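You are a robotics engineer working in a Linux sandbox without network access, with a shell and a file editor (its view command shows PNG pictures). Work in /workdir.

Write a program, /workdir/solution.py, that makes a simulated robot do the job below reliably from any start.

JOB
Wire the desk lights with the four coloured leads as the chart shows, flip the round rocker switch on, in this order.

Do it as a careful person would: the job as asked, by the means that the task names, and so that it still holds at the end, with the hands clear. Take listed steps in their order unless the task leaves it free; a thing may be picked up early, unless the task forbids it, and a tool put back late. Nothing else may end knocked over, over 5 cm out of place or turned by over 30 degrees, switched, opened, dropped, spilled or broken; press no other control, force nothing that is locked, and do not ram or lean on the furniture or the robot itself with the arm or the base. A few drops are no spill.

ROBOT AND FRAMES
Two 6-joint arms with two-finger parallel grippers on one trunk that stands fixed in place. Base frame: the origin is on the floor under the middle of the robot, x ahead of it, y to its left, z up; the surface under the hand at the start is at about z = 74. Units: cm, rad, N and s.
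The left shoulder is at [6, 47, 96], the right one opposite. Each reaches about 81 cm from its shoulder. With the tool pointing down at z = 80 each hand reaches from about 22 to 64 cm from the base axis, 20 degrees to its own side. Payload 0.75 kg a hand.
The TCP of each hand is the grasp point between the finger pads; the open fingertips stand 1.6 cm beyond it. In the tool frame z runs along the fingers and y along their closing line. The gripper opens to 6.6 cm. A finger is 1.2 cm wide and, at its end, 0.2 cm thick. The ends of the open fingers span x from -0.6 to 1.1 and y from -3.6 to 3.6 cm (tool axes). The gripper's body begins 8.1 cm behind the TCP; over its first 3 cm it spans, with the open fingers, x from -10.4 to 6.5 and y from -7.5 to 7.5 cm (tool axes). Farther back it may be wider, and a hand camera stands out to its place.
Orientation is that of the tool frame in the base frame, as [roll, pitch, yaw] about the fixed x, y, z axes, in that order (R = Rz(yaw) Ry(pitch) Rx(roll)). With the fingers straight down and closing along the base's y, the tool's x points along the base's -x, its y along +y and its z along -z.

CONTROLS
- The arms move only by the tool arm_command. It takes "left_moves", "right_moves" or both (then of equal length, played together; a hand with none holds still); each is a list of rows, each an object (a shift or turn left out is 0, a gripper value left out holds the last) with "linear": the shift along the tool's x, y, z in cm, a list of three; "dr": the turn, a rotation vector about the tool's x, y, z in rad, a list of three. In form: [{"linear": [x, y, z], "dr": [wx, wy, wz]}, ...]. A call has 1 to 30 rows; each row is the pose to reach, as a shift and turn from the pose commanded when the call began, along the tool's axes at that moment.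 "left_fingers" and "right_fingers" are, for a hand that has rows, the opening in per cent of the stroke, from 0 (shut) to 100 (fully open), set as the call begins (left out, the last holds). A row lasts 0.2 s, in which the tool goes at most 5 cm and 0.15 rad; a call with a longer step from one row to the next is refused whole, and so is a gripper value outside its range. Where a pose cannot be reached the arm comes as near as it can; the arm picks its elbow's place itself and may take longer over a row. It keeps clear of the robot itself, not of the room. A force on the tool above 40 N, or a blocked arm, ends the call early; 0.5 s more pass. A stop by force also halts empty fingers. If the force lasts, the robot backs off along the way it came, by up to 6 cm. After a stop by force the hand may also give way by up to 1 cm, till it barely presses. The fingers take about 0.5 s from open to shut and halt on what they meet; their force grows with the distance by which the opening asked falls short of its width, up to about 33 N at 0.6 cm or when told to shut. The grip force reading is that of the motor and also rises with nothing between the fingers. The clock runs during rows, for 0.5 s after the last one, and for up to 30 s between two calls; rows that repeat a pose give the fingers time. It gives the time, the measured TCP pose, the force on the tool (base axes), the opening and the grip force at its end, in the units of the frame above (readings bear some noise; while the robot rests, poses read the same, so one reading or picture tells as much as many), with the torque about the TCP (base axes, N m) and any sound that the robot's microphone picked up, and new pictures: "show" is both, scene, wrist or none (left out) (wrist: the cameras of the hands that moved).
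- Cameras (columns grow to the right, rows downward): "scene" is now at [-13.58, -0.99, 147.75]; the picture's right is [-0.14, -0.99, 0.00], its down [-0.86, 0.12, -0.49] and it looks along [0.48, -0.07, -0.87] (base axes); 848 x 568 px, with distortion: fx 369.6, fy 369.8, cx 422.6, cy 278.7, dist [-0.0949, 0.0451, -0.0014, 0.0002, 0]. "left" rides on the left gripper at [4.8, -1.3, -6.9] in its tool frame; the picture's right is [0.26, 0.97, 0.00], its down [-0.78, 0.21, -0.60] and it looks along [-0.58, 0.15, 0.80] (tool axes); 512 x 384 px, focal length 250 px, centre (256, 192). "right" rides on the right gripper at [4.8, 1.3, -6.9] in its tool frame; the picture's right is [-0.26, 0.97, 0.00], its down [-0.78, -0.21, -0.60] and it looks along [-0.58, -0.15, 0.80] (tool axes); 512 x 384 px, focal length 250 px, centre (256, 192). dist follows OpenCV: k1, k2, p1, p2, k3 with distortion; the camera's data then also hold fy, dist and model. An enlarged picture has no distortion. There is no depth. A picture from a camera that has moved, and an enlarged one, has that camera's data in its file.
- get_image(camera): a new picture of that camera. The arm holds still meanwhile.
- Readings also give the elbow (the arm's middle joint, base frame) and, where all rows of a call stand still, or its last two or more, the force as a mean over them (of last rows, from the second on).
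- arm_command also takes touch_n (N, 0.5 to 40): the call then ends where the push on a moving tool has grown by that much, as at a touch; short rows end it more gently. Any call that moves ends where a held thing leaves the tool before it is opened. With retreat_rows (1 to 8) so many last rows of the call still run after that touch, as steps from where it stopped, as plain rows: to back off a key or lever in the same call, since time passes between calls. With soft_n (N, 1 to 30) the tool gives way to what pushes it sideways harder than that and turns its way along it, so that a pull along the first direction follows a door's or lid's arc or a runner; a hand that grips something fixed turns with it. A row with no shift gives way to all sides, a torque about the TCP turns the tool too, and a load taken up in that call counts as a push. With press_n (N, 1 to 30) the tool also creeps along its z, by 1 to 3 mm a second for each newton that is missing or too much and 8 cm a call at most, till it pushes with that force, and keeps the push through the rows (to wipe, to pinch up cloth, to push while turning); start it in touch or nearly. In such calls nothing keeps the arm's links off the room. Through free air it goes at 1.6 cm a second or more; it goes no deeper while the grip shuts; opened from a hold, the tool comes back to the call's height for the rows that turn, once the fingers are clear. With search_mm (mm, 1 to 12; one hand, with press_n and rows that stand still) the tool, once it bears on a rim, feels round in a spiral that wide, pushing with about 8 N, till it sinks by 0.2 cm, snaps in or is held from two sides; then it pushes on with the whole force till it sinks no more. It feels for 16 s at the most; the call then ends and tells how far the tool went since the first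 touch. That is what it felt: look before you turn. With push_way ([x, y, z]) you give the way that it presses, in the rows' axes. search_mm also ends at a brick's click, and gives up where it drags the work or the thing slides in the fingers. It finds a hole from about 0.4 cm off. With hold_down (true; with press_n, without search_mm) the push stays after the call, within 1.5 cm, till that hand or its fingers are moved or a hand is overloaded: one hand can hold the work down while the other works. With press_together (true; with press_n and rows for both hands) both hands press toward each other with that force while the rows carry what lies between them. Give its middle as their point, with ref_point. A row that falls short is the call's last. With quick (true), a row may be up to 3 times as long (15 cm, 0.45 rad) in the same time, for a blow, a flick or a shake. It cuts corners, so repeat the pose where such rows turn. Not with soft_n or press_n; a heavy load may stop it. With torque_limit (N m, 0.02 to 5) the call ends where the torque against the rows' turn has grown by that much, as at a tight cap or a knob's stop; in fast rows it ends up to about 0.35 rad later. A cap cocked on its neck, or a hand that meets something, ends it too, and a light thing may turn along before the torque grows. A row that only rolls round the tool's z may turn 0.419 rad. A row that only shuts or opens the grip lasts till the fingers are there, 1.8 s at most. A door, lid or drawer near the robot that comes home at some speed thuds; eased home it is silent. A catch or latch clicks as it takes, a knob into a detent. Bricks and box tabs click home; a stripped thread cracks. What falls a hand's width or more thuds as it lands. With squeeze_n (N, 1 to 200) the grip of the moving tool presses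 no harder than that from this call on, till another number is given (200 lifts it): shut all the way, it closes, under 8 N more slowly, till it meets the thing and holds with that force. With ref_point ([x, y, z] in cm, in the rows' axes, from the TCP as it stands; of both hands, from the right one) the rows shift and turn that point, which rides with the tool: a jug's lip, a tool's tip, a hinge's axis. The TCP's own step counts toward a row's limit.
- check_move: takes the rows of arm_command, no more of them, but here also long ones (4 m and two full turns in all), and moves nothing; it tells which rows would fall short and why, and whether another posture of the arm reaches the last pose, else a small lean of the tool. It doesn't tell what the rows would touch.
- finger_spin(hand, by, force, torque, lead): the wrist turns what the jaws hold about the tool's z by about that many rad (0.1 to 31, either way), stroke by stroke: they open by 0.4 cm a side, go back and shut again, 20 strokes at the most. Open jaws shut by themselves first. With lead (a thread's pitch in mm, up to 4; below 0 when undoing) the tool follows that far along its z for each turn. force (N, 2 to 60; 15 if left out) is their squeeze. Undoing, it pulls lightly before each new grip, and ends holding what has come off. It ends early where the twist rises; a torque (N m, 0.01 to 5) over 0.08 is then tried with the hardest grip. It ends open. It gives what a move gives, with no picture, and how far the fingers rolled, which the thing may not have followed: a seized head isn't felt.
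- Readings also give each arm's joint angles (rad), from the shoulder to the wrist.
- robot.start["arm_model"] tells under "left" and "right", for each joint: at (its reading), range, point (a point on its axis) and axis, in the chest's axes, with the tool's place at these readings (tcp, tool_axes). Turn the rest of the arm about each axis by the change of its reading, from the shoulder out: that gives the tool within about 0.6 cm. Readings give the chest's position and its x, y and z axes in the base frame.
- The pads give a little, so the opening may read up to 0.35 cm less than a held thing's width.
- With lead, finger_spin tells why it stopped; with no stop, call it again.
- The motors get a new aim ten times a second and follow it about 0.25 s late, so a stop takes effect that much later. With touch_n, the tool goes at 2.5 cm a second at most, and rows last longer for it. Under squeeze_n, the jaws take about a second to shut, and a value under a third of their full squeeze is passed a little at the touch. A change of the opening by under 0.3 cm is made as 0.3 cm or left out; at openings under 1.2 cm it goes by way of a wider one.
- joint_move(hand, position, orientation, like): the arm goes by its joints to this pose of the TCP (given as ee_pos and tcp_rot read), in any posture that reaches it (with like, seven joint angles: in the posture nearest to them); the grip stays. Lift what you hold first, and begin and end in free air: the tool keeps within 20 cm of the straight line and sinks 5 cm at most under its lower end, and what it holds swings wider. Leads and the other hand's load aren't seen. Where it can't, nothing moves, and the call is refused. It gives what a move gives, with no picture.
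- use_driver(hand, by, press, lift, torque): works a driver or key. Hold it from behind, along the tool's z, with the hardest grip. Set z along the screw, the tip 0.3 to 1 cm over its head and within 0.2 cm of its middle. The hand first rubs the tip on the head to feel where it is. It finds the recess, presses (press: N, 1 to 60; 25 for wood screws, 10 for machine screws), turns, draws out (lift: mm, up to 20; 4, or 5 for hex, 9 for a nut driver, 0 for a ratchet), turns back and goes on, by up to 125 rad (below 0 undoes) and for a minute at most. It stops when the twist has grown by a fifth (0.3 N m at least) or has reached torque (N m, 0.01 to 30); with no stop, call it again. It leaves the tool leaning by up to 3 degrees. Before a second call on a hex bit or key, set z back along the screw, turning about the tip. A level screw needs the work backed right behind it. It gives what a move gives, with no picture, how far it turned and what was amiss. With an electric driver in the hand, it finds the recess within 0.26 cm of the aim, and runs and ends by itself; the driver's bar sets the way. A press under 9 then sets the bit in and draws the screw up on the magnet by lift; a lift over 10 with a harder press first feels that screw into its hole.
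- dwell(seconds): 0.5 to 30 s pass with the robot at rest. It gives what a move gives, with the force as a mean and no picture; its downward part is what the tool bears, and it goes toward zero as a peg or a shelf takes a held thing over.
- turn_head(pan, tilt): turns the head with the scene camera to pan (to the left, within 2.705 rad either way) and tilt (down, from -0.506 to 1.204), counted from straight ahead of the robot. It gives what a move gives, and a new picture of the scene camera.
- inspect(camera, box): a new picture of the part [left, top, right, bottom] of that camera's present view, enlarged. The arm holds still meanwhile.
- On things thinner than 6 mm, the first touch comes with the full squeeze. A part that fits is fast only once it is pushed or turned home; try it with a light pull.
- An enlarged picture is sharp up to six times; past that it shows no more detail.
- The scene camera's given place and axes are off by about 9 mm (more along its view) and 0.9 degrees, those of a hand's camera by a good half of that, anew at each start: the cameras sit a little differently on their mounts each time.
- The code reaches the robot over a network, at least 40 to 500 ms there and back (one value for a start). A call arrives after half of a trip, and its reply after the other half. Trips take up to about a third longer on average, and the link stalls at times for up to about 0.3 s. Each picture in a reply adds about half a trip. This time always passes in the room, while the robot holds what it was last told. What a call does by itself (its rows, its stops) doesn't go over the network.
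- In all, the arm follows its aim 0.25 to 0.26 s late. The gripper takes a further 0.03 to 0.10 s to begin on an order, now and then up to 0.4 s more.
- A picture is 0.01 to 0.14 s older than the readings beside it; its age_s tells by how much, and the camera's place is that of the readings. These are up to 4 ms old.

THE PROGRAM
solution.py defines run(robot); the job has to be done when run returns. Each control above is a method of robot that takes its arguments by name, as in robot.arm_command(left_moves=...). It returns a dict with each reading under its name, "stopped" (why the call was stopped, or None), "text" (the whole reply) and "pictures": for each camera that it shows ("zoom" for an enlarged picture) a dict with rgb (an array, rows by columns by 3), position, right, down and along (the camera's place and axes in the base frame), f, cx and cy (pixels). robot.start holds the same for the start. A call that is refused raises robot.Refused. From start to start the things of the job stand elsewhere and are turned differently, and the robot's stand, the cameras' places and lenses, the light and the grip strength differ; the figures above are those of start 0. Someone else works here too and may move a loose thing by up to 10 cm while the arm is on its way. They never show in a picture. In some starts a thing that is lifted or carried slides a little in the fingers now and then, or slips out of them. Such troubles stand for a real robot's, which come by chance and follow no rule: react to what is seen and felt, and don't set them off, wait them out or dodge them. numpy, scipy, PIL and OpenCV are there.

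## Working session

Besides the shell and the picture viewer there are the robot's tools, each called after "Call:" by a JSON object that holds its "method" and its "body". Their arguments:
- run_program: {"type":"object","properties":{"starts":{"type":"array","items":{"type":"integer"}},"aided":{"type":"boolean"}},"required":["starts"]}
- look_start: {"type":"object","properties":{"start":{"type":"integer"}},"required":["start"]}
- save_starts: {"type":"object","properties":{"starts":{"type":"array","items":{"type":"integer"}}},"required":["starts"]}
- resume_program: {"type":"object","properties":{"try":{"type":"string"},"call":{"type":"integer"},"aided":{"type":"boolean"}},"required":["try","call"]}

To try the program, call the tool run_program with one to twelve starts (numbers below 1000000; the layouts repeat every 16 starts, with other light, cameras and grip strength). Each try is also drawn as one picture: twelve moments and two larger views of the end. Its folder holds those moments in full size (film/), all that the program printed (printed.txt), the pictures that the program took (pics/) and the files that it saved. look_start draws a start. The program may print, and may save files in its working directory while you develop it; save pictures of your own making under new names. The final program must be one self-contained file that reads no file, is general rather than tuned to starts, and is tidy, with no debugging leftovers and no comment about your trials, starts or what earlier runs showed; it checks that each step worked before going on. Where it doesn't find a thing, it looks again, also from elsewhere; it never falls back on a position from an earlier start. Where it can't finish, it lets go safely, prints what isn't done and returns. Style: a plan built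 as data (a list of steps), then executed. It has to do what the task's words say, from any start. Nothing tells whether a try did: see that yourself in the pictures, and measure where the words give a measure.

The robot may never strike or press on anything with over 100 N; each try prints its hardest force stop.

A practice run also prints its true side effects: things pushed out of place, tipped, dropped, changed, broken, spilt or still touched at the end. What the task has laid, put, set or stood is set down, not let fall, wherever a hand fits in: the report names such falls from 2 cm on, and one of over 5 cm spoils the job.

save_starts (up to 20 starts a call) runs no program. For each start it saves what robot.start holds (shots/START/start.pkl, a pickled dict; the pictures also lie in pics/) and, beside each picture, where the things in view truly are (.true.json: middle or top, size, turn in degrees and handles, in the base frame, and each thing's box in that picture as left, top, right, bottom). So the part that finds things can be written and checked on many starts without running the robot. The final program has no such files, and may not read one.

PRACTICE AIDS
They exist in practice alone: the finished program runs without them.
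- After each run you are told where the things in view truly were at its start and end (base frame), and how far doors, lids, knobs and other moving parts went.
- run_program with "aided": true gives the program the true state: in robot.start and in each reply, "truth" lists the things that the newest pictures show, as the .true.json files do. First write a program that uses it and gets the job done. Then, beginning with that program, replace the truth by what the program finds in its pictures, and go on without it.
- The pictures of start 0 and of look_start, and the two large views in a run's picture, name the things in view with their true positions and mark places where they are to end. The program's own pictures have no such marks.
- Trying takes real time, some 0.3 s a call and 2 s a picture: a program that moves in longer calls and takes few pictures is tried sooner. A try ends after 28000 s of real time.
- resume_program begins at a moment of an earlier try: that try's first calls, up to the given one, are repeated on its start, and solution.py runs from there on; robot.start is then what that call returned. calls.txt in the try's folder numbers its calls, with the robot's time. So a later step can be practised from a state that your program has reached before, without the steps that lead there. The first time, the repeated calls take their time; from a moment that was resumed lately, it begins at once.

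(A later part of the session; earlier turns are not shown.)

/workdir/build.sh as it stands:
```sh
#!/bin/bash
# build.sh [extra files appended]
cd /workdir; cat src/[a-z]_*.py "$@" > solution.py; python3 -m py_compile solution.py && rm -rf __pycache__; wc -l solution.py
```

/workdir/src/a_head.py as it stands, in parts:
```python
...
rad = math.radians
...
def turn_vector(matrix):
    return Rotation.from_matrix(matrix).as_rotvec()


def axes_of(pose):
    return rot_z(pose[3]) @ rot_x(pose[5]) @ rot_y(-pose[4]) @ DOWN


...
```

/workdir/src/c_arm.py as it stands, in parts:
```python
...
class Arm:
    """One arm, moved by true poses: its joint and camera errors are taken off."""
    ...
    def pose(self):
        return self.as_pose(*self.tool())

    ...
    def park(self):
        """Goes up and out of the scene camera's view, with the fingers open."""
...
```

View /workdir/tmp/o.png

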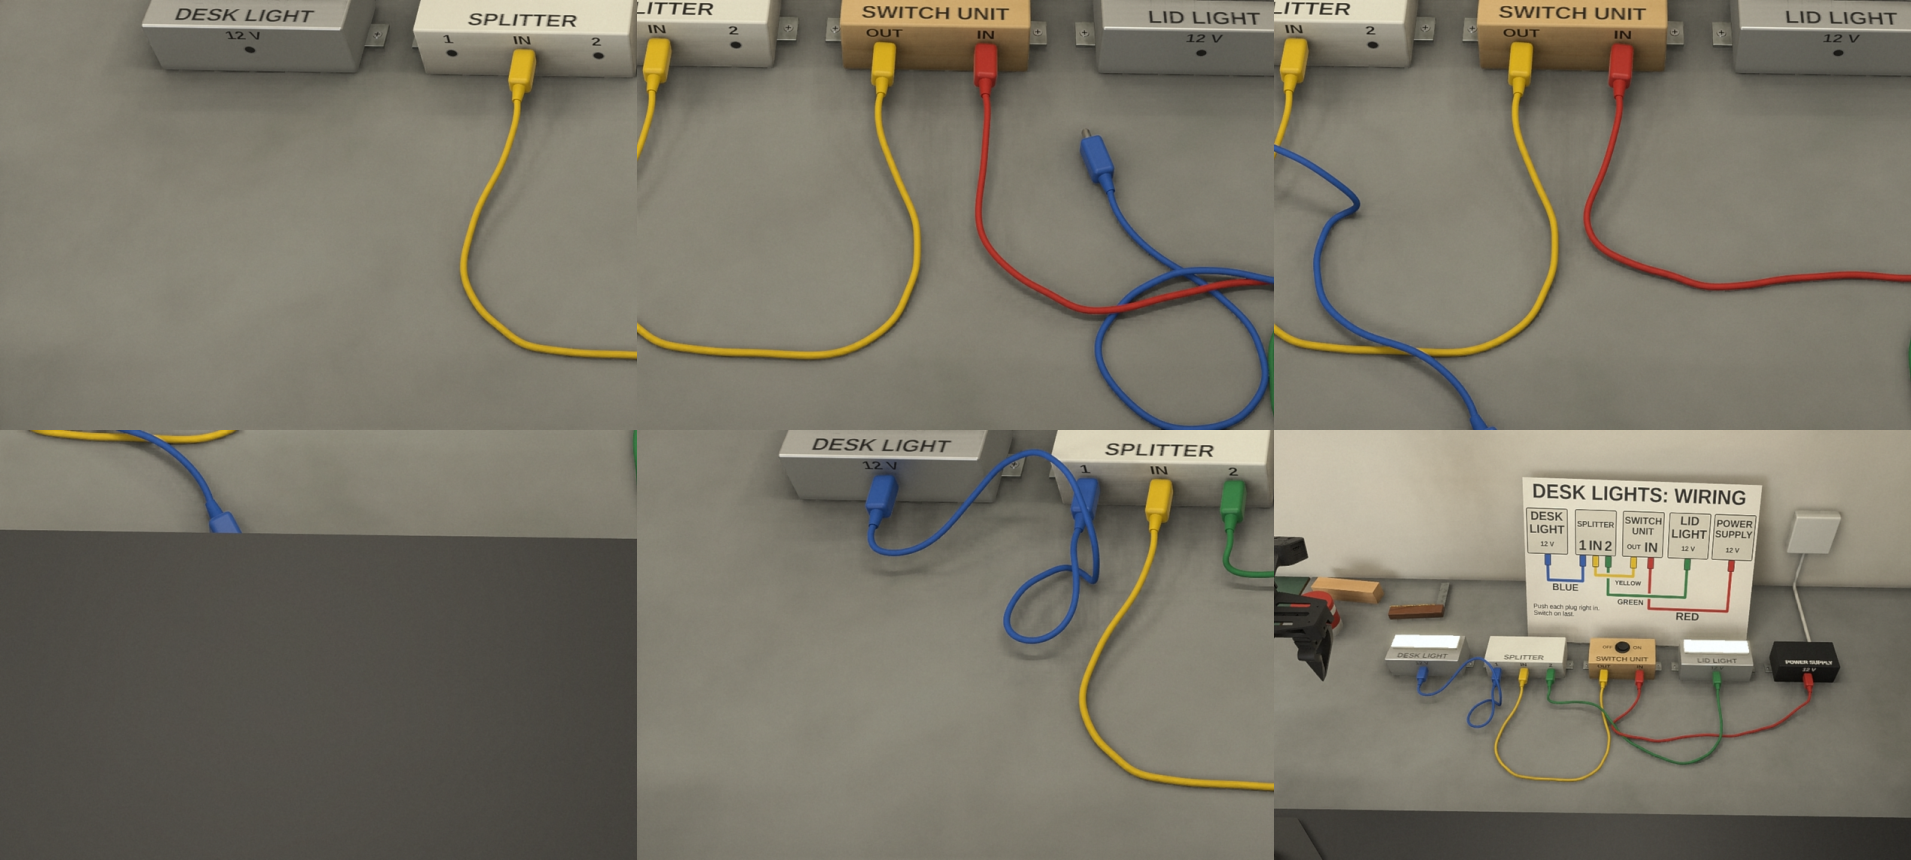

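```bash
cd /workdir; cat > tmp/x4.py <<'EOF'
def run(robot):
    a = Arm(robot, 'left'); a.park()
    def ok(pose):
        p, R = a.commanded
        r = robot.check_move(left_moves=[{"linear": (R.T @ (pose[:3] - p)).tolist(), "dr": turn_vector(R.T @ axes_of(pose)).tolist()}])
        return r['text']
    print(ok(np.array([35, 15, 76, 0, .3, 0]))[:300]); print(ok(np.array([22, 15, 76, 0, .3, 0]))[:400])
    for z in (75.7, 79):
        for yaw, pitch in ((0, 0), (0, 10), (0, 20), (0, 30), (0, -15), (-45, 20), (-90, 20), (90, 10), (-135, 20), (-180, 20), (-180, 0)):
            lo, hi = 10, 34
            for _ in range(6):
                m = (lo + hi) / 2
                if 'body' in ok(np.array([m, 12, z, rad(yaw), rad(pitch), 0])): lo = m
                else: hi = m
            print(z, yaw, pitch, round(hi, 1), end=' | ')
        print()
EOF
./build.sh tmp/x4.py
```

```text
1299 solution.py
```

Call:
{"method": "run_program", "body": {"starts": [3], "aided": true}}

```text
start 3: the program ran to its end; ended at 46 s after 137 calls; force stops 0; side effects: none; picture: runs/010_start3/film.png
truly, at the start (base frame, cm): blue lead middle [28.5, -5.5, 74.3]; blue plug middle [41.3, -4.6, 74.7], turned -101.0 degrees; blue plug middle [40.1, -10.9, 74.7], turned -101.0 degrees; red lead middle [29.8, 6.5, 74.3]; red plug middle [38.9, 15.5, 74.7], turned -60.0 degrees; red plug middle [42.1, 9.9, 74.7], turned -59.0 degrees; green lead middle [26.5, -24.8, 74.3]; green plug middle [38.3, -19.8, 74.7], turned -82.0 degrees; green plug middle [39.2, -26.1, 74.7], turned -82.0 degrees; yellow lead middle [25.9, 31.1, 74.3]; yellow plug middle [38.7, 31.1, 74.7], turned -104.0 degrees; yellow plug middle [37.1, 24.9, 74.7], turned -104.0 degrees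; round rocker switch middle [51.8, 1.5, 79.0], turned to -10.0 degrees (shut -10.0, open 10.0); wiring chart middle [65.1, 6.5, 87.3], turned -90.0 degrees
truly, at the end (base frame, cm): blue lead middle [28.5, -5.5, 74.3]; blue plug middle [41.3, -4.6, 74.7], turned -101.0 degrees; blue plug middle [40.1, -10.9, 74.7], turned -101.0 degrees; red lead middle [29.8, 6.5, 74.3]; red plug middle [38.9, 15.5, 74.7], turned -60.0 degrees; red plug middle [42.1, 9.9, 74.7], turned -59.0 degrees; green lead middle [26.5, -24.8, 74.3]; green plug middle [38.3, -19.8, 74.7], turned -82.0 degrees; green plug middle [39.2, -26.1, 74.7], turned -82.0 degrees; yellow lead middle [25.9, 31.1, 74.3]; yellow plug middle [38.7, 31.1, 74.7], turned -104.0 degrees; yellow plug middle [37.1, 24.9, 74.7], turned -104.0 degrees; round rocker switch middle [51.8, 1.5, 79.0], turned to -10.0 degrees (shut -10.0, open 10.0); wiring chart middle [65.1, 6.5, 87.3], turned -90.0 degrees; hinge tub middle [59.5, 60.0, 77.4], turned -90.0 degrees; try square middle [67.6, 43.6, 74.7], turned -85.0 degrees
truly, parts that move: round rocker switch turns from -10 (shut) to 10 (open) degrees: -10 at the start, -10 to -10 on the way, -10 at the end
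every row is in reach
left hand would fall short: row 1 (row 1: the arm would meet the robot's body; short by 4.1 cm and 0.035 rad; no clear posture reaches the last pose from here; it does with the tool turned by [0.0, 0.524, 0.0] rad about the base axes)
75.7 0 0 23.9 | 75.7 0 10 25.8 | 75.7 0 20 26.9 | 75.7 0 30 27.6 | 75.7 0 -15 19.4 | 75.7 -45 20 26.5 | 75.7 -90 20 25.4 | 75.7 90 10 25.4 | 75.7 -135 20 22.8 | 75.7 -180 20 19.4 | 75.7 -180 0 21.6 | 
79 0 0 20.5 | 79 0 10 21.6 | 79 0 20 22.4 | 79 0 30 27.6 | 79 0 -15 19.4 | 79 -45 20 25.4 | 79 -90 20 23.9 | 79 90 10 23.9 | 79 -135 20 22.4 | 79 -180 20 19.0 | 79 -180 0 20.5 |
```

```bash
cd /workdir && cat build.sh && wc -l src/* && cat src/a_head.py src/b_view.py src/c_arm.py
```

```text
#!/bin/bash
# build.sh [extra files appended]
cd /workdir; cat src/[a-z]_*.py "$@" > solution.py; python3 -m py_compile solution.py && rm -rf __pycache__; wc -l solution.py
  102 src/a_head.py
   90 src/b_view.py
  228 src/c_arm.py
  140 src/d_calib.py
   84 src/e_socket.py
  167 src/f_plug.py
   39 src/g_panel.py
  381 src/h_job.py
   52 src/i_plan.py
 1283 total
"""Wire the desk lights as the chart shows, then flip the rocker switch on.

Lengths are in cm and angles in rad.  A pose is the vector
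(x, y, z, yaw, pitch, roll): with all angles zero the fingers point down and
close along the base's y; pitch swings the fingertips ahead, roll swings them
to the left.
"""
import itertools
import math
from dataclasses import dataclass
from functools import partial

import cv2
import numpy as np
from scipy import sparse
from scipy.optimize import least_squares
from scipy.sparse.csgraph import connected_components
from scipy.sparse.linalg import spsolve
from scipy.spatial import KDTree
from scipy.spatial.transform import Rotation

rad = math.radians
AHEAD, LEFT, UP = np.eye(3)
DOWN = np.diag([-1.0, 1.0, -1.0])

# The robot.
SHOULDER = np.array([6.0, 47.0, 96.0])
UPPER_ARM = np.array([5.955, 0.0, 30.0])
FOREARM, HAND = 30.0, 19.97
STROKE = 6.6
FINGER_CORNER = np.array([0.76, 3.33, 1.6])    # outermost tip corner of an open finger
FINGER_HULL = np.array([[0.8, -0.03, 1.75], [-0.7, -0.03, 1.75], [0.8, 0.3, 1.75], [-0.7, 0.3, 1.75],
                        [1.1, -0.03, -3], [-1, -0.03, -3], [2, 3, -3], [-1, 3, -3]])
GRAVITY_SAG = np.array([0, -13, -6, 0, 0, 0]) / 1000
FRICTION_LAG = np.array([2, 12, 6, 3, 3, 3]) / 1000

# The parts.
DESK_GUESS = 74.0
PLUG_LENGTH, PLUG_WIDTH, PLUG_ROUNDING, BARREL, RELIEF = 2.84, 1.4, 0.29, 0.95, 0.9
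SOCKET_COUNT, SOCKET_HEIGHT = 8, 2.35
BOX_HEIGHT, ROCKER_RADIUS = 4.75, 1.25
HUES = {"red": (3, 14, 0.38), "yellow": (47.5, 7, 0.5),     # hue, tolerance, least saturation
        "green": (133, 30, 0.26), "blue": (222, 25, 0.33)}

# The handling.
HOVER, CARRY = 5.0, 3.0                         # heights over a grasp on the desk
GRASP_OPENING = 2.4
PITCHES = np.radians([20, 15, 25, 10, 30, 5, 35])
ROLLS = np.radians([0, 8, 15, 21, 27])

# The looking.
SCENE_ZOOM = 5.5
CALIBRATION_POSES = [       # distance from the boxes, height over the desk, yaw and pitch in degrees
    (10, 8, -15, 22), (14, 16, -30, 30), (8, 14, 0, 5), (9, 6, -10, 25), (16, 12, 15, 30),
    (8, 11, -25, 10), (11, 6, 10, 25), (14, 18, 20, 15), (12, 9, -20, 28), (17, 12, 5, 12)]
SURVEY_SPOTS = [            # distance from the boxes and y, from the likeliest places on
    [(11, 30), (11, 0), (11, -30)], [(32, 27), (32, 0), (32, -27)], [(11, 56), (11, -56), (32, 52), (32, -52)]]


class Trouble(Exception):
    """A step did not work out."""


def unit(v):
    return v / np.linalg.norm(v, axis=-1, keepdims=True)


def wrap(angle):
    return (angle + math.pi) % (2 * math.pi) - math.pi


def rot_x(a):
    c, s = math.cos(a), math.sin(a)
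    return np.array([[1, 0, 0], [0, c, -s], [0, s, c]])


def rot_y(a):
    c, s = math.cos(a), math.sin(a)
    return np.array([[c, 0, s], [0, 1, 0], [-s, 0, c]])


def rot_z(a):
    c, s = math.cos(a), math.sin(a)
    return np.array([[c, -s, 0], [s, c, 0], [0, 0, 1]])


def turn(vector):
    return Rotation.from_rotvec(vector).as_matrix()


def turn_vector(matrix):
    return Rotation.from_matrix(matrix).as_rotvec()


def axes_of(pose):
    return rot_z(pose[3]) @ rot_x(pose[5]) @ rot_y(-pose[4]) @ DOWN


def shifted(pose, shift):
    return pose + np.r_[shift, 0, 0, 0]


# --------------------------------------------------------------------------- pictures

class View:
    """A picture without distortion and the place of its camera."""

    def __init__(self, picture, camera, joints=None):
        self.rgb, self.camera, self.joints = picture["rgb"], camera, joints
        self.f = picture["f"]
        self.centre = np.array([picture["cx"], picture["cy"]]) - 0.5
        self.place = np.array(picture["position"], float)
        self.axes = Rotation.from_matrix(
            np.array([picture["right"], picture["down"], picture["along"]]).T).as_matrix()
        self.told = (self.place, self.axes)
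        self.grey = cv2.cvtColor(self.rgb, cv2.COLOR_RGB2GRAY)
        self.masks = {}                                 # where each lead's colour shows
        self.hidden = np.zeros(self.grey.shape, bool)   # where a finger is in the way

    def project(self, points):
        local = (np.asarray(points) - self.place) @ self.axes
        return local[..., :2] / np.maximum(local[..., 2:], 0.1) * self.f + self.centre

    def ray(self, pixels):
        flat = (np.asarray(pixels, float) - self.centre) / self.f
        return unit(np.concatenate([flat, np.ones_like(flat[..., :1])], -1) @ self.axes.T)

    def on_plane(self, pixels, point, normal=UP):
        rays = self.ray(pixels)
        return self.place + rays * ((point - self.place) @ normal / (rays @ normal))[..., None]

    def middle(self, point):
        """What the picture's middle shows of the level plane through a point."""
        return self.on_plane(np.array(self.grey.shape[::-1]) / 2, point)

    def scale(self, point):
        """Pixels to the centimetre at a point."""
        return self.f / ((point - self.place) @ self.axes[:, 2])

    def shows(self, points, margin=0):
        pixels = self.project(points)
        return np.all((pixels >= margin) & (pixels < np.array(self.grey.shape[::-1]) - 1 - margin), -1)

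    def region(self, points):
        """The pixels covered by the hull of some points."""
        return fill_hull(np.zeros_like(self.grey), self.project(points), 1) > 0

    def flatten(self, image, grid, outside=0):
        """Samples an image of this view at a grid of points."""
        pixels = self.project(grid).astype(np.float32)
        return cv2.remap(image, pixels[..., 0], pixels[..., 1], cv2.INTER_LINEAR, borderValue=outside)


def plane_grid(middle, across, along, half_sizes, step):
    a, b = (np.arange(-round(h / step), round(h / step) + 1) * step for h in half_sizes)
    return middle + a[None, :, None] * across + b[:, None, None] * along


def disc(radius):
    size = 2 * max(1, round(radius)) + 1
    return cv2.getStructuringElement(cv2.MORPH_ELLIPSE, (size, size))


def fill_hull(image, corners, value):
    hull = cv2.convexHull(np.round(np.clip(corners, -1e4, 1e4) * 8).astype(np.int32))
    return cv2.fillConvexPoly(image, hull, value, shift=3)


def meet(places, rays):
    """The point nearest to several lines of sight."""
    across = np.eye(3) - rays[:, :, None] * rays[:, None, :]
    return np.linalg.solve(across.sum(0) + 1e-9 * np.eye(3), np.einsum("nij,nj->i", across, places))


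def colour_cast(views):
    """The tint that a camera gives to grey things."""
    pixels = np.concatenate([v.rgb[::4, ::4].reshape(-1, 3) for v in views]).astype(np.float32)
    level = pixels.mean(1)
    grey = (np.ptp(pixels, axis=1) < 0.35 * level) & (level > 60) & (level < 190)
    return np.median(pixels[grey] / level[grey, None], 0).astype(np.float32)


def colour_masks(view, cast):
    image = cv2.GaussianBlur(view.rgb.astype(np.float32), (0, 0), 0.8) / cast
    hue, saturation, value = cv2.split(cv2.cvtColor(image, cv2.COLOR_RGB2HSV))
    chroma, masks = saturation * value, {}
    for name, (middle, spread, least) in HUES.items():
        mask = (np.abs((hue - middle + 180) % 360 - 180) < spread) & (saturation > least) & (chroma > 16)
        masks[name] = mask & (chroma > 0.27 * np.percentile(chroma[mask], 85)) if mask.any() else mask
    return masks


# --------------------------------------------------------------------------- arms

class Arm:
    """One arm, moved by true poses: its joint and camera errors are taken off."""

    def __init__(self, robot, name):
        self.robot, self.name = robot, name
        self.side = 1 if name == "left" else -1
        self.shoulder = SHOULDER * [1, self.side, 1]
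        self.errors = np.zeros(12)      # six joint offsets, the camera's shift and turn
        self.reply = robot.start
        self.commanded = self.reading()
        self.sag = GRAVITY_SAG.copy()   # what the joints need on top of their aim
        self.lag = np.zeros(6)          # the way each joint last went
        self.aim = self.pose()
        view = View(robot.start["pictures"][name], name)
        place, axes = self.reading()
        self.mount = (axes.T @ (view.place - place), axes.T @ view.axes)

    def forward(self, q):
        upper = rot_z(q[0]) @ rot_y(q[1])
        lower = upper @ rot_y(q[2])
        axes = lower @ rot_z(q[3]) @ rot_y(q[4]) @ rot_z(q[5])
        return self.shoulder + upper @ UPPER_ARM + FOREARM * lower[:, 2] + HAND * axes[:, 2], axes

    def inverse(self, place, axes):
        wrist = place - HAND * axes[:, 2] - self.shoulder
        upper, crook = np.linalg.norm(UPPER_ARM), math.atan2(UPPER_ARM[0], UPPER_ARM[2])
        span = min(np.linalg.norm(wrist), upper + FOREARM - 1e-6)
        swing = math.atan2(wrist[1], wrist[0])
        lean = (math.atan2(math.hypot(wrist[0], wrist[1]), wrist[2]) - crook
                - math.acos((upper ** 2 + span ** 2 - FOREARM ** 2) / (2 * upper * span)))
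        bend = crook + math.acos((span ** 2 - upper ** 2 - FOREARM ** 2) / (2 * upper * FOREARM))
        m = (rot_z(swing) @ rot_y(lean + bend)).T @ axes
        return np.array([swing, lean, bend, math.atan2(m[1, 2], m[0, 2]),
                         math.acos(np.clip(m[2, 2], -1, 1)), math.atan2(m[2, 1], -m[2, 0])])

    def joints_for(self, pose):
        return self.inverse(pose[:3], axes_of(pose)) - self.errors[:6]

    def reaches(self, pose, spare=0.0):
        q = self.joints_for(pose)
        return (q[1] < 1.17 - spare and 0.45 + 2 * spare < q[2] < 2.75
                and 0.28 < q[4] < 2.05 and abs(q[3]) < 2.0 and abs(q[5]) < 2.85)

    def reading(self):
        return (np.array(self.reply[f"{self.name}_ee_pos"], float),
                Rotation.from_euler("xyz", self.reply[f"{self.name}_tcp_rot"]).as_matrix())

    def joints(self):
        return self.inverse(*self.reading())

    def tool(self):
        return self.forward(self.joints() + self.errors[:6])

    def as_pose(self, place, axes):
        yaw, roll, pitch = Rotation.from_matrix(axes @ DOWN).as_euler("ZXY")
        middle = -self.side * rad(50)
        return np.r_[place, middle + wrap(yaw - middle), -pitch, roll]

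    def pose(self):
        return self.as_pose(*self.tool())

    def width(self):
        return self.reply[f"{self.name}_grip_width"]

    def force(self):
        return np.array(self.reply[f"{self.name}_force"], float)

    def camera(self, joints, errors=None):
        errors = self.errors if errors is None else errors
        place, axes = self.forward(joints + errors[:6])
        return place + axes @ (self.mount[0] + errors[6:9]), axes @ turn(errors[9:]) @ self.mount[1]

    def look(self, at=None, zoom=1.0):
        """A picture from this hand, enlarged round a point if one is given."""
        if at is None:
            picture = self.robot.get_image(camera=self.name)["pictures"][self.name]
        else:
            plain = self.robot.start["pictures"][self.name]
            view = View(plain, self.name)
            view.place, view.axes = self.camera(self.joints())
            box = zoom_box(view.project(at), view.grey.shape, zoom)
            picture = self.robot.inspect(camera=self.name, box=box)["pictures"]["zoom"]
        view = View(picture, self.name, self.joints())
        view.place, view.axes = self.camera(view.joints)
        place, axes = self.tool()
        for side in (-self.side, self.side)[:1 if self.width() < 2 else 2]:
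            finger = (FINGER_HULL + LEFT * self.width() / 2) * [1, side, 1]
            view.hidden |= view.region(place + finger @ axes.T)
        return view

    def command(self, rows, **options):
        """One call of the arm; tells whether it ran to its end."""
        self.reply = self.robot.arm_command(**{f"{self.name}_moves": rows}, **options)
        if self.reply["stopped"]:
            self.commanded, self.aim = self.reading(), self.pose()
        return not self.reply["stopped"]

    def send(self, joint_rows, opening=None):
        """Plays rows of joint aims."""
        options = {} if opening is None else {f"{self.name}_fingers": 100 * opening / STROKE}
        for first in range(0, len(joint_rows), 30):
            place, axes = self.commanded
            targets = [self.forward(q) for q in joint_rows[first:first + 30]]
            rows = [{"linear": (axes.T @ (p - place)).tolist(), "dr": turn_vector(axes.T @ a).tolist()}
                    for p, a in targets]
            if not self.command(rows, **options):
                raise Trouble(self.reply["stopped"])
            self.commanded = targets[-1]

    def eased(self, pose):
        """A pose near the given one that the arm reaches."""
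        pose = pose.copy()
        for _ in range(40):
            if self.reaches(pose, -0.03):
                break
            if self.joints_for(pose)[4] < 0.28:
                pose[4:] *= 0.93
            else:
                pose[:2] += 0.4 * unit(self.shoulder[:2] - pose[:2])
        return pose

    def move(self, *poses, step=3.0, opening=None):
        """Goes through poses in straight lines, leading each joint by its friction lag."""
        path = []
        for start, end in zip((self.aim,) + poses, poses):
            count = math.ceil(max(np.linalg.norm(end[:3] - start[:3]) / step,
                                  np.linalg.norm(end[3:] - start[3:]) / 0.09, 1))
            path += [start + (end - start) * (i + 1) / count for i in range(count)]
        if len(path) > 2:
            path[-1:] = [0.3 * path[-2] + 0.7 * path[-1], path[-1]]
        path = [self.eased(pose) for pose in path]
        rows, last = [], self.joints()
        for pose in path:
            q = self.joints_for(pose)
            moving = np.abs(q - last) > 0.002
            self.lag[moving] = np.sign(q - last)[moving]
            last = np.where(moving, q, last)
            rows.append(q + self.sag + self.lag * FRICTION_LAG)
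        self.aim = path[-1]
        self.send(self.spaced(rows), opening)

    def spaced(self, rows):
        """Puts in more rows where a step would be too long."""
        result, last = [], self.inverse(*self.commanded)
        for q in rows:
            (p0, a0), (p1, a1) = self.forward(last), self.forward(q)
            count = math.ceil(max(np.linalg.norm(p1 - p0) / 4.2,
                                  np.linalg.norm(turn_vector(a0.T @ a1)) / 0.13, 1))
            result += [last + wrap(q - last) * (i + 1) / count for i in range(count)]
            last = q
        return result

    def learn_sag(self, gain=1.0):
        """Takes in what the joints are short of their aim; only for a hand in free air."""
        self.sag = np.clip(self.sag + gain * wrap(self.joints_for(self.aim) - self.joints()), -0.05, 0.05)

    def miss(self):
        return self.aim[:3] - self.tool()[0]

    def settle(self, tolerance=0.1, tries=5, weights=(1, 1, 1)):
        for _ in range(tries):
            if np.linalg.norm(self.miss() * weights) < tolerance:
                break
            self.learn_sag(0.7)
            self.move(self.aim)

    def grip(self, opening):
        self.command([{}] * 3, **{f"{self.name}_fingers": 100 * opening / STROKE})

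    def press(self, way, force, rows=5, **options):
        """Creeps along a direction till the tool pushes with a force."""
        self.command([{}] * rows, press_n=force, push_way=(self.tool()[1].T @ way).tolist(), **options)
        self.commanded, self.aim = self.reading(), self.pose()

    def heard(self):
        return self.reply.get("heard") or ""

    def anchor(self):
        """Makes the commanded pose a known one; only for a hand in free air."""
        place, axes = self.commanded
        self.reply = self.robot.joint_move(
            hand=self.name, position=place.tolist(),
            orientation=Rotation.from_matrix(axes).as_euler("xyz").tolist(),
            like=self.reply[f"{self.name}_joint angles"])

    def park(self):
        """Goes up and out of the scene camera's view, with the fingers open."""
        rest = np.array([30, 43 * self.side, 98, 0, 0, 0], float)
        if np.linalg.norm(self.aim - rest) > 0.01:
            self.move(shifted(self.aim, max(0, 86 - self.aim[2]) * UP))
            self.move(rest, step=4.0, opening=STROKE)
            self.anchor()


def zoom_box(pixel, shape, zoom):
    size = np.array(shape[::-1]) / zoom
    corner = np.clip(pixel - size / 2, 0, np.array(shape[::-1]) - size)
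    return [int(v) for v in np.r_[corner, corner + size].round()]


class Head:
    """The scene camera, with the error of its mount taken off."""

    def __init__(self, robot):
        self.robot = robot
        self.errors = np.zeros(6)
        self.plain = None

    def face(self, pan, tilt):
        self.plain = self.robot.turn_head(pan=pan, tilt=tilt)["pictures"]["scene"]

    def camera(self, told, errors=None):
        errors = self.errors if errors is None else errors
        return told[0] + told[1] @ errors[:3], told[1] @ turn(errors[3:])

    def look(self, at, zoom):
        view = View(self.plain, "scene")
        view.place, view.axes = self.camera(view.told)
        offset = view.project(at) - view.centre
        bulge = 1 + self.plain.get("dist", [0])[0] * (offset @ offset) / view.f ** 2
        box = zoom_box(view.centre + offset * bulge, view.grey.shape, zoom)
        view = View(self.robot.inspect(camera="scene", box=box)["pictures"]["zoom"], "scene")
        view.place, view.axes = self.camera(view.told)
        return view
```

```bash
cd /workdir && cat src/h_job.py src/i_plan.py
```

```text
# --------------------------------------------------------------------------- the job

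@dataclass
class Survey:
    """What the scene camera shows of the leads."""
    loose: list         # plugs that lie on the desk
    gaps: dict          # for each socket with its plug in it, how far that stands out
    clutter: dict       # for each colour, points of the desk that its lead covers


class Job:
    def __init__(self, robot):
        self.robot = robot
        self.arms = [Arm(robot, "left"), Arm(robot, "right")]
        self.head = Head(robot)
        self.casts = {}
        self.scouting, self.row = [], []
        self.colours = self.sockets = self.inward = self.order = None
        self.held = {}      # for each hand that holds one, the plug in the tool's frame

    # ----------------------------------------------------------------------- getting to know the desk

    def paint(self, view):
        view.masks = colour_masks(view, self.casts[view.camera])
        return view

    def park(self, attempt=0):
        for arm in self.arms:
            arm.park()

    def find_sockets(self, attempt):
        self.head.face(0.0, 0.85 - 0.05 * attempt)
        ahead, side = [(53, 0), (47, 9), (61, -9)][attempt % 3]
        self.scouting = [self.head.look(np.array([ahead, side + y, DESK_GUESS + SOCKET_HEIGHT]), SCENE_ZOOM)
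                         for y in (31, -2, -35, 62, -66)[:5 if attempt else 3]]
        self.casts["scene"] = colour_cast(self.scouting)
        self.row = find_socket_row(self.scouting)
        if len(self.row) != SOCKET_COUNT:
            raise Trouble(f"{len(self.row)} sockets seen")

    def read_chart(self, attempt):
        point = np.mean([spot[0] for spot in self.row], axis=0) + [15, (0, 12, -12)[attempt % 3], 11]
        view = self.paint(self.head.look(point, 2.8 if attempt else 3.5))
        self.colours = chart_colours(view, point)
        if self.colours is None:
            raise Trouble("the chart's plug symbols were not made out")
        self.scouting.append(view)

    def calibrate(self, attempt):
        """Has each hand look over its half of the boxes, and works out where the hands truly are."""
        views = list(self.scouting)
        for arm, (end, *_) in zip(self.arms, (self.row[0], self.row[-1])):
            stations = CALIBRATION_POSES if attempt % 2 == 0 else CALIBRATION_POSES[::-1]
            for y, (back, height, yaw, pitch) in zip(np.linspace(end[1], -3 * arm.side, len(stations)), stations):
                arm.move(np.array([end[0] - back, y, DESK_GUESS + height, rad(yaw) * arm.side, rad(pitch), 0]),
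                         opening=STROKE)
                views.append(arm.look())
            arm.park()
            self.casts[arm.name] = colour_cast(views[-len(stations):])
        support = calibrate(self.arms, self.head, views)
        if min(support.get(name, 0) for name in self.casts) < 50:
            raise Trouble("too few features agree between the cameras")
        self.sockets, self.inward = place_socket_row(self.row, views)

    def find_leads(self, attempt):
        """Orders the sockets so that as few loose plugs as possible get a wired lead laid over them."""
        loose = self.survey(list(HUES)).loose
        ends = {colour: [s for s, c in enumerate(self.colours) if c == colour] for colour in HUES}
        lying = {colour: [p.place[1] for p in loose if p.colour == colour] for colour in HUES}
        if not all(lying.values()):
            raise Trouble("a lead is not in sight")

        def covered(order):
            return sum(self.sockets[ends[first][1], 1] - 4 < y < self.sockets[ends[first][0], 1] + 4
                       for first, later in itertools.combinations(order, 2) for y in lying[later])

        self.order = [socket for colour in min(itertools.permutations(HUES), key=covered)
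                      for socket in sorted(ends[colour], key=lambda s: -abs(self.sockets[s, 1] - np.mean(lying[colour])))]

    def level(self, point):
        """The desk's height near a point."""
        return np.interp(point[1], self.sockets[::-1, 1], self.sockets[::-1, 2]) - SOCKET_HEIGHT

    def room(self, point):
        """How far a point is in front of the boxes."""
        return (self.sockets.mean(0) - point) @ self.inward

    def seated(self, socket, gap=0.0, roll=0.0):
        """A plug on a socket's axis, its body a gap away from the box."""
        return Plug(self.colours[socket], self.sockets[socket] - (PLUG_LENGTH / 2 + gap) * self.inward,
                    rot_z(math.atan2(self.inward[1], self.inward[0])) @ rot_x(roll))

    def survey(self, colours):
        """Looks the desk over for the plugs of some colours; widens the search where one is missing."""
        self.park()
        middle, views, found = self.sockets.mean(0) - SOCKET_HEIGHT * UP, [], []
        for spots in SURVEY_SPOTS:
            fresh = [self.paint(self.head.look(np.array([middle[0] - back, y, middle[2]]), SCENE_ZOOM))
                     for back, y in spots]
            views += fresh
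            found += [plug for view in fresh for colour in colours for plug in plugs_in_view(
                view, colour, self.level(view.middle(middle)) + PLUG_WIDTH / 2, lambda p: self.room(p) > 1)]
            gaps = {socket: self.gap_at(socket, views) for socket, colour in enumerate(self.colours)
                    if colour in colours}
            gaps = {socket: gap for socket, gap in gaps.items() if gap is not None}
            loose = []
            for colour in colours:
                free = 2 - sum(self.colours[socket] == colour for socket in gaps)
                loose += distinct([p for p in found if p.colour == colour and p.fit > 0.4
                                   and self.room(p.place) > 1])[:free]
            if len(loose) + len(gaps) == 2 * len(colours):
                break
        clutter = {colour: np.concatenate([view.on_plane(np.argwhere(view.masks[colour])[::12, ::-1], middle + 0.3 * UP)
                                           for view in views]) for colour in HUES}
        return Survey(loose, gaps, clutter)

    def gap_at(self, socket, views):
        """How far the right plug stands out of a socket, or None if it is not in it."""
        guess = self.seated(socket, 0.15)
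        views = [view for view in views if view.shows(guess.box((-2.4, 1.5), (-1, 1), (0,))).all()]
        front = guess.box((0.2, 0.9), (-0.4, 0.4), (0.2,))
        if not views or views[0].masks[guess.colour][views[0].region(front)].mean() < 0.3:
            return None
        plug = refine_plug(guess, views[:1], (0.5, 0.15, 0.02, 0.3, 0.03, 0.05))
        return self.room(plug.place) - PLUG_LENGTH / 2 if plug.fit > 0.7 else None

    # ----------------------------------------------------------------------- planning a plug's way

    def grasp(self, arm, plug, pitch, lift=0.0):
        """The pose that has a lying plug's middle between the fingertips."""
        height = self.level(plug.place) + 0.1 + lift + 1.6 * math.cos(pitch) + 0.6 * abs(math.sin(pitch))
        place = plug.place - (height - self.level(plug.place) - PLUG_WIDTH / 2) * math.tan(pitch) * rot_z(plug.heading)[:, 0]
        return arm.as_pose(np.r_[place[:2], height], axes_of([0, 0, 0, plug.heading, pitch, 0]))

    def carrying(self, arm, held, goal):
        """The pose that puts a held plug at a goal."""
        axes = goal.axes @ held.axes.T
        return arm.as_pose(goal.place - axes @ held.place, axes)

    def can_pick(self, arm, plug, pitch, spare=0.04):
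        pose = self.grasp(arm, plug, pitch)
        return arm.reaches(pose, spare) and arm.reaches(shifted(pose, HOVER * UP), spare)

    def roll_for(self, arm, socket, held, spare=0.07):
        """The least roll about the socket's axis with which an arm gets a held plug there, or None."""
        for roll in -arm.side * ROLLS:
            if all(arm.reaches(self.carrying(arm, held, self.seated(socket, gap, roll)), spare) for gap in (-0.5, 4)):
                return roll
        return None

    def ways_in(self, socket):
        """The (arm, pitch) pairs that can serve a socket, the most upright first."""
        ways = [(abs(roll) + 0.02 * rank, arm, pitch) for arm in self.arms for rank, pitch in enumerate(PITCHES)
                for roll in [self.roll_for(arm, socket, usual_hold(pitch))] if roll is not None]
        return [(arm, pitch) for _, arm, pitch in sorted(ways, key=lambda way: way[0])]

    def free_spot(self, arm, plug, pitch, survey, takers):
        """Where an arm can lay a plug down clear of the leads, within reach of one of some (arm, pitch) pairs."""
        clutter = np.concatenate([
            points[np.linalg.norm(points - plug.place, axis=1) > (8 if colour == plug.colour else 0)]
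            for colour, points in survey.clutter.items()])
        tree = KDTree(clutter[:, :2])
        tethers = [self.sockets[socket] - 6 * self.inward for socket in survey.gaps]
        spots = []
        for back, y, heading in itertools.product(np.arange(7, 27, 1.5), np.arange(-18, 19, 1.5), np.radians(range(-45, 46, 15))):
            place = np.array([self.sockets[:, 0].mean() - back, y, 0])
            spot = Plug(plug.colour, place + (self.level(place) + PLUG_WIDTH / 2) * UP, rot_z(heading))
            clearance = tree.query([spot.point(t)[:2] for t in (-1.5, 0, 1.5)])[0].min()
            strain = sum(max(0, np.linalg.norm(spot.point(-6) - tether) - 24) for tether in tethers)
            spots.append((min(clearance, 2.6) - 0.02 * np.linalg.norm(spot.place - plug.place)
                          - 0.3 * abs(heading) - 0.15 * strain, spot))
        for _, spot in sorted(spots, key=lambda s: -s[0]):
            if self.can_pick(arm, spot, pitch) and any(self.can_pick(a, spot, p, 0.16) for a, p in takers):
                return spot
        raise Trouble("no place was found to pass the plug on")

    # ----------------------------------------------------------------------- handling plugs

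    def pick(self, arm, plug, pitch, attempt):
        """Takes a plug up from the desk, after a close look at it."""
        hover = shifted(self.grasp(arm, plug, pitch), HOVER * UP)
        arm.move(shifted(hover, 5 * UP), hover, step=4.0, opening=STROKE)
        arm.learn_sag(0.5)
        view = self.paint(arm.look(plug.point(-0.7), 1.7))
        near = [p for p in plugs_in_view(view, plug.colour, self.level(plug.place) + PLUG_WIDTH / 2,
                                         lambda point: np.linalg.norm(point - plug.place) < 4)
                if np.linalg.norm(p.place - plug.place) < 1.5 and p.fit > 0.35]
        if not near:
            raise Trouble(f"the {plug.colour} plug is not where it was seen")
        plug = refine_plug(max(near, key=lambda p: p.fit + 0.1 * p.axes[:, 0] @ plug.axes[:, 0]),
                           [view], (0.4, 0.4, 0.03, 0.05, 0.03, 0.2))
        if plug.fit < 0.8 or not self.can_pick(arm, plug, pitch, -0.02):
            raise Trouble(f"the {plug.colour} plug does not lie as it seemed")
        back, covered = landing_for(view, plug, attempt)
        along = rot_z(plug.heading)[:, 0]
        pose = self.grasp(arm, plug, pitch, 0.35 * (attempt % 2))
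        if back < 0.7:
            pose, back = shifted(pose, -back * along), 0
        landing = shifted(pose, -back * along)
        arm.move(shifted(landing, -2.2 * axes_of(pose)[:, 2]), opening=GRASP_OPENING)
        arm.settle(0.12, 3)
        arm.move(landing, pose, step=0.6)
        arm.grip(0)
        place, axes = arm.tool()
        self.held[arm] = Plug(plug.colour, axes.T @ (plug.place - place) * [1, 0, 1], usual_hold(arm.pose()[4]).axes)
        if not PLUG_WIDTH - 0.3 < arm.width() < PLUG_WIDTH + 0.05:
            arm.grip(GRASP_OPENING)
            del self.held[arm]
            raise Trouble(f"the fingers did not close on the {plug.colour} plug alone")
        if covered:
            arm.move(shifted(pose, 0.3 * UP), shifted(pose, 0.3 * UP - 4 * along), step=1.0)
        arm.move(shifted(arm.aim, CARRY * UP), step=1.2)

    def carry(self, arm, goal):
        """Brings the held plug over to a goal, keeping low but clear of the boxes and what is plugged in."""
        end = self.carrying(arm, self.held[arm], goal)
        height = arm.aim[2]
        stops = [shifted(pose, (height - pose[2]) * UP - max(0, 9 - self.room(pose[:3])) * self.inward)
                 for pose in (arm.aim, end)]
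        arm.move(*stops, shifted(end, (max(height - 1.0, end[2]) - end[2]) * UP), step=2.5)
        self.check_hold(arm)

    def check_hold(self, arm):
        if arm.width() < PLUG_WIDTH / 2:
            raise Trouble(f"the {self.held[arm].colour} plug slipped out")

    def measure_hold(self, arm):
        """Looks how the plug sits between the fingers now."""
        held = self.held[arm]
        place, axes = arm.tool()
        view = self.paint(arm.look(place + axes @ held.place, 2.4))
        fits = []
        for ahead, tilt in ((0, 0), (0.5, 0), (-0.5, 0), (0, 0.3), (0, -0.3)):
            guess = Plug(held.colour, place + axes @ held.point(ahead), axes @ held.axes @ rot_y(tilt))
            fits.append(refine_plug(guess, [view], (0.3, 0.05, 0.15, 0.015, 0.15, 0.015)))
            if fits[-1].fit > 0.96:
                break
        plug = max(fits, key=lambda p: p.fit)
        if plug.fit < 0.85:
            raise Trouble(f"the {held.colour} plug sits askew in the fingers")
        tilt = turn_vector((axes @ held.axes).T @ plug.axes)[1]
        self.held[arm] = Plug(held.colour, axes.T @ (plug.place - place) * [1, 0, 1], held.axes @ rot_y(tilt))

    def lay_down(self, arm, spot):
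        """Sets the held plug on the desk."""
        self.carry(arm, spot)
        pose = self.carrying(arm, self.held[arm], spot)
        pose[2] = max(pose[2], self.grasp(arm, spot, pose[4])[2] - 0.05)
        arm.learn_sag(0.5)
        arm.move(shifted(pose, 0.6 * UP), pose, step=0.8)
        self.let_go(arm)

    def let_go(self, arm):
        arm.grip(GRASP_OPENING)
        self.held.pop(arm, None)
        arm.move(shifted(arm.aim, -3 * axes_of(arm.aim)[:, 2]), step=1.0)

    def insert(self, arm, socket):
        """Feels the held plug into a socket and pushes it home."""
        roll = self.roll_for(arm, socket, self.held[arm], 0.03)
        if roll is None:
            raise Trouble("the socket is out of reach with this hold")

        def pose(gap):
            return self.carrying(arm, self.held[arm], self.seated(socket, gap, roll))

        self.carry(arm, self.seated(socket, 4, roll))
        for width in (4, 6, 8):
            arm.move(pose(3), step=1.0)
            self.measure_hold(arm)
            arm.learn_sag(0.6)
            arm.move(pose(BARREL + 0.45), step=0.6)
            arm.settle(0.08, 3, (0.3, 1, 1))
            for options in ({"force": 22, "search_mm": width}, {"force": 30, "rows": 15}):
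                arm.press(self.inward, **options)
                short = (pose(0)[:3] - arm.tool()[0]) @ self.inward
                if "snap" in arm.heard():
                    self.let_go(arm)
                    return
                if short > BARREL - 0.12:
                    break
            self.check_hold(arm)
            arm.move(shifted(arm.aim, -1.5 * self.inward), step=0.5)
        raise Trouble("the plug did not snap in")

    def plug_in(self, socket, attempt):
        """Gets a plug of the right colour into a socket, by way of the other hand if need be."""
        colour, ways = self.colours[socket], self.ways_in(socket)
        partner = next(s for s, c in enumerate(self.colours) if c == colour and s != socket)
        passed = None
        for _ in range(4):
            survey = self.survey([colour])
            if socket in survey.gaps:
                if survey.gaps[socket] > 0.35:
                    raise Trouble("the plug is not right in")
                return
            if not survey.loose:
                raise Trouble(f"no loose {colour} plug is in sight")
            plugs = sorted(survey.loose, key=lambda p: p.place[1], reverse=socket < partner)
            plug = (plugs[attempt // 2 % len(plugs)] if passed is None
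                    else min(plugs, key=lambda p: np.linalg.norm(p.place - passed.place)))
            direct = [(arm, pitch) for arm, pitch in ways if self.can_pick(arm, plug, pitch)]
            if direct:
                self.pick(direct[0][0], plug, direct[0][1], attempt)
                self.insert(direct[0][0], socket)
                continue
            helpers = [(arm, pitch) for pitch in np.r_[PITCHES, 0, -0.2, -0.4] for arm in self.arms
                       if self.can_pick(arm, plug, pitch)]
            if not helpers:
                raise Trouble(f"the {colour} plug lies out of reach")
            arm, pitch = helpers[0]
            passed = self.free_spot(arm, plug, pitch, survey, ways[:3])
            self.pick(arm, plug, pitch, attempt)
            self.lay_down(arm, passed)
        raise Trouble("the plug is still not in")

    def check_wiring(self, attempt):
        """Makes sure that every plug is still home."""
        gaps = self.survey(list(HUES)).gaps
        for socket in range(SOCKET_COUNT):
            if gaps.get(socket, math.inf) > 0.35:
                self.plug_in(socket, attempt)
                raise Trouble(f"the plug in socket {socket + 1} had come loose")

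    # ----------------------------------------------------------------------- the switch

    def switch_on(self, attempt):
        self.park()
        middle = self.sockets.mean(0) + (BOX_HEIGHT - SOCKET_HEIGHT) * UP + 4 * self.inward
        for aside in (0, 25, -25):
            spot = middle + aside * LEFT
            found = find_rocker(self.head.look(spot, SCENE_ZOOM), spot, self.inward, (16, 4))
            if found:
                break
        else:
            raise Trouble("the rocker was not seen")
        centre, on_side = found
        arm = self.arms[int(centre[1] < 0)]
        reach = centre - arm.shoulder

        def pose(height):
            angles = np.r_[math.atan2(reach[1], reach[0]), rad(36), 0]
            tip = centre + 0.5 * on_side + height * UP
            return np.r_[tip - axes_of(np.r_[0, 0, 0, angles]) @ [0.6, 0, 1.6], angles]

        arm.move(shifted(pose(8), -3 * self.inward), pose(3.5), step=4.0, opening=STROKE)
        arm.learn_sag(0.6)
        close = find_rocker(arm.look(centre, 1.5), centre, self.inward, (3, 3))
        if close:
            centre = close[0]
        arm.move(pose(1.8), opening=0, step=0.8)
        arm.settle(0.1, 4)
        arm.press(-UP, 12 + 8 * attempt, rows=20)
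        print(arm.reply['text'][-300:], centre, found, close, arm.tool()[0] - pose(0)[:3])
        arm.move(pose(4), step=1.0)
        self.park()
        self.head.look(middle, 2)

    # ----------------------------------------------------------------------- when something goes wrong

    def recover(self):
        """Sets down what is held and takes the hands out of the way."""
        for arm in self.arms:
            for _ in range(3):
                try:
                    if arm in self.held and arm.width() > PLUG_WIDTH / 2:
                        place = arm.aim[:3] - max(0, 10 - self.room(arm.aim[:3])) * self.inward
                        place[2] = self.level(place) + PLUG_WIDTH / 2
                        self.lay_down(arm, Plug(self.held[arm].colour, place, rot_z(arm.aim[3])))
                    self.held.pop(arm, None)
                    arm.park()
                    break
                except (Trouble, self.robot.Refused) as trouble:
                    print(f"{arm.name} hand: {trouble}")


def usual_hold(pitch):
    """A level plug in the frame of a hand that took it with some pitch."""
    return Plug("", np.array([0, 0, 1.1]), (rot_y(-pitch) @ DOWN).T)


# --------------------------------------------------------------------------- the plan

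@dataclass
class Step:
    what: str
    action: object      # called with the number of the attempt
    attempts: int = 3
    vital: bool = True  # nothing can follow if it fails


def preparation(job):
    return [Step("move the hands out of the view", job.park),
            Step("find the sockets", job.find_sockets),
            Step("read the chart", job.read_chart),
            Step("calibrate the hands and cameras", job.calibrate),
            Step("find the leads", job.find_leads)]


def wiring(job):
    plugging = [Step(f"plug the {job.colours[socket]} lead into socket {socket + 1} from the left",
                     partial(job.plug_in, socket), 6, vital=False) for socket in job.order]
    return plugging + [Step("have all the plugs right in", job.check_wiring, 8),
                       Step("flip the rocker switch on", job.switch_on),
                       Step("take the hands away", job.park)]


def execute(job, plan):
    """Carries out the steps in turn; returns those that are not done."""
    failed = []
    for index, step in enumerate(plan):
        for attempt in range(step.attempts):
            try:
                step.action(attempt)
                break
            except (Trouble, job.robot.Refused) as trouble:
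                print(f"Trying to {step.what}: {trouble}")
                job.recover()
        else:
            if step.vital:
                return failed + plan[index:]
            failed.append(step)
    return []


def run(robot):
    job = Job(robot)
    left = [step.what for step in execute(job, preparation(job))]
    if left:
        left += ["wire the lights", "flip the rocker switch on"]
    else:
        left = [step.what for step in execute(job, wiring(job))]
    print("Not done: " + "; ".join(left) if left else "The lights are wired and switched on.")
```

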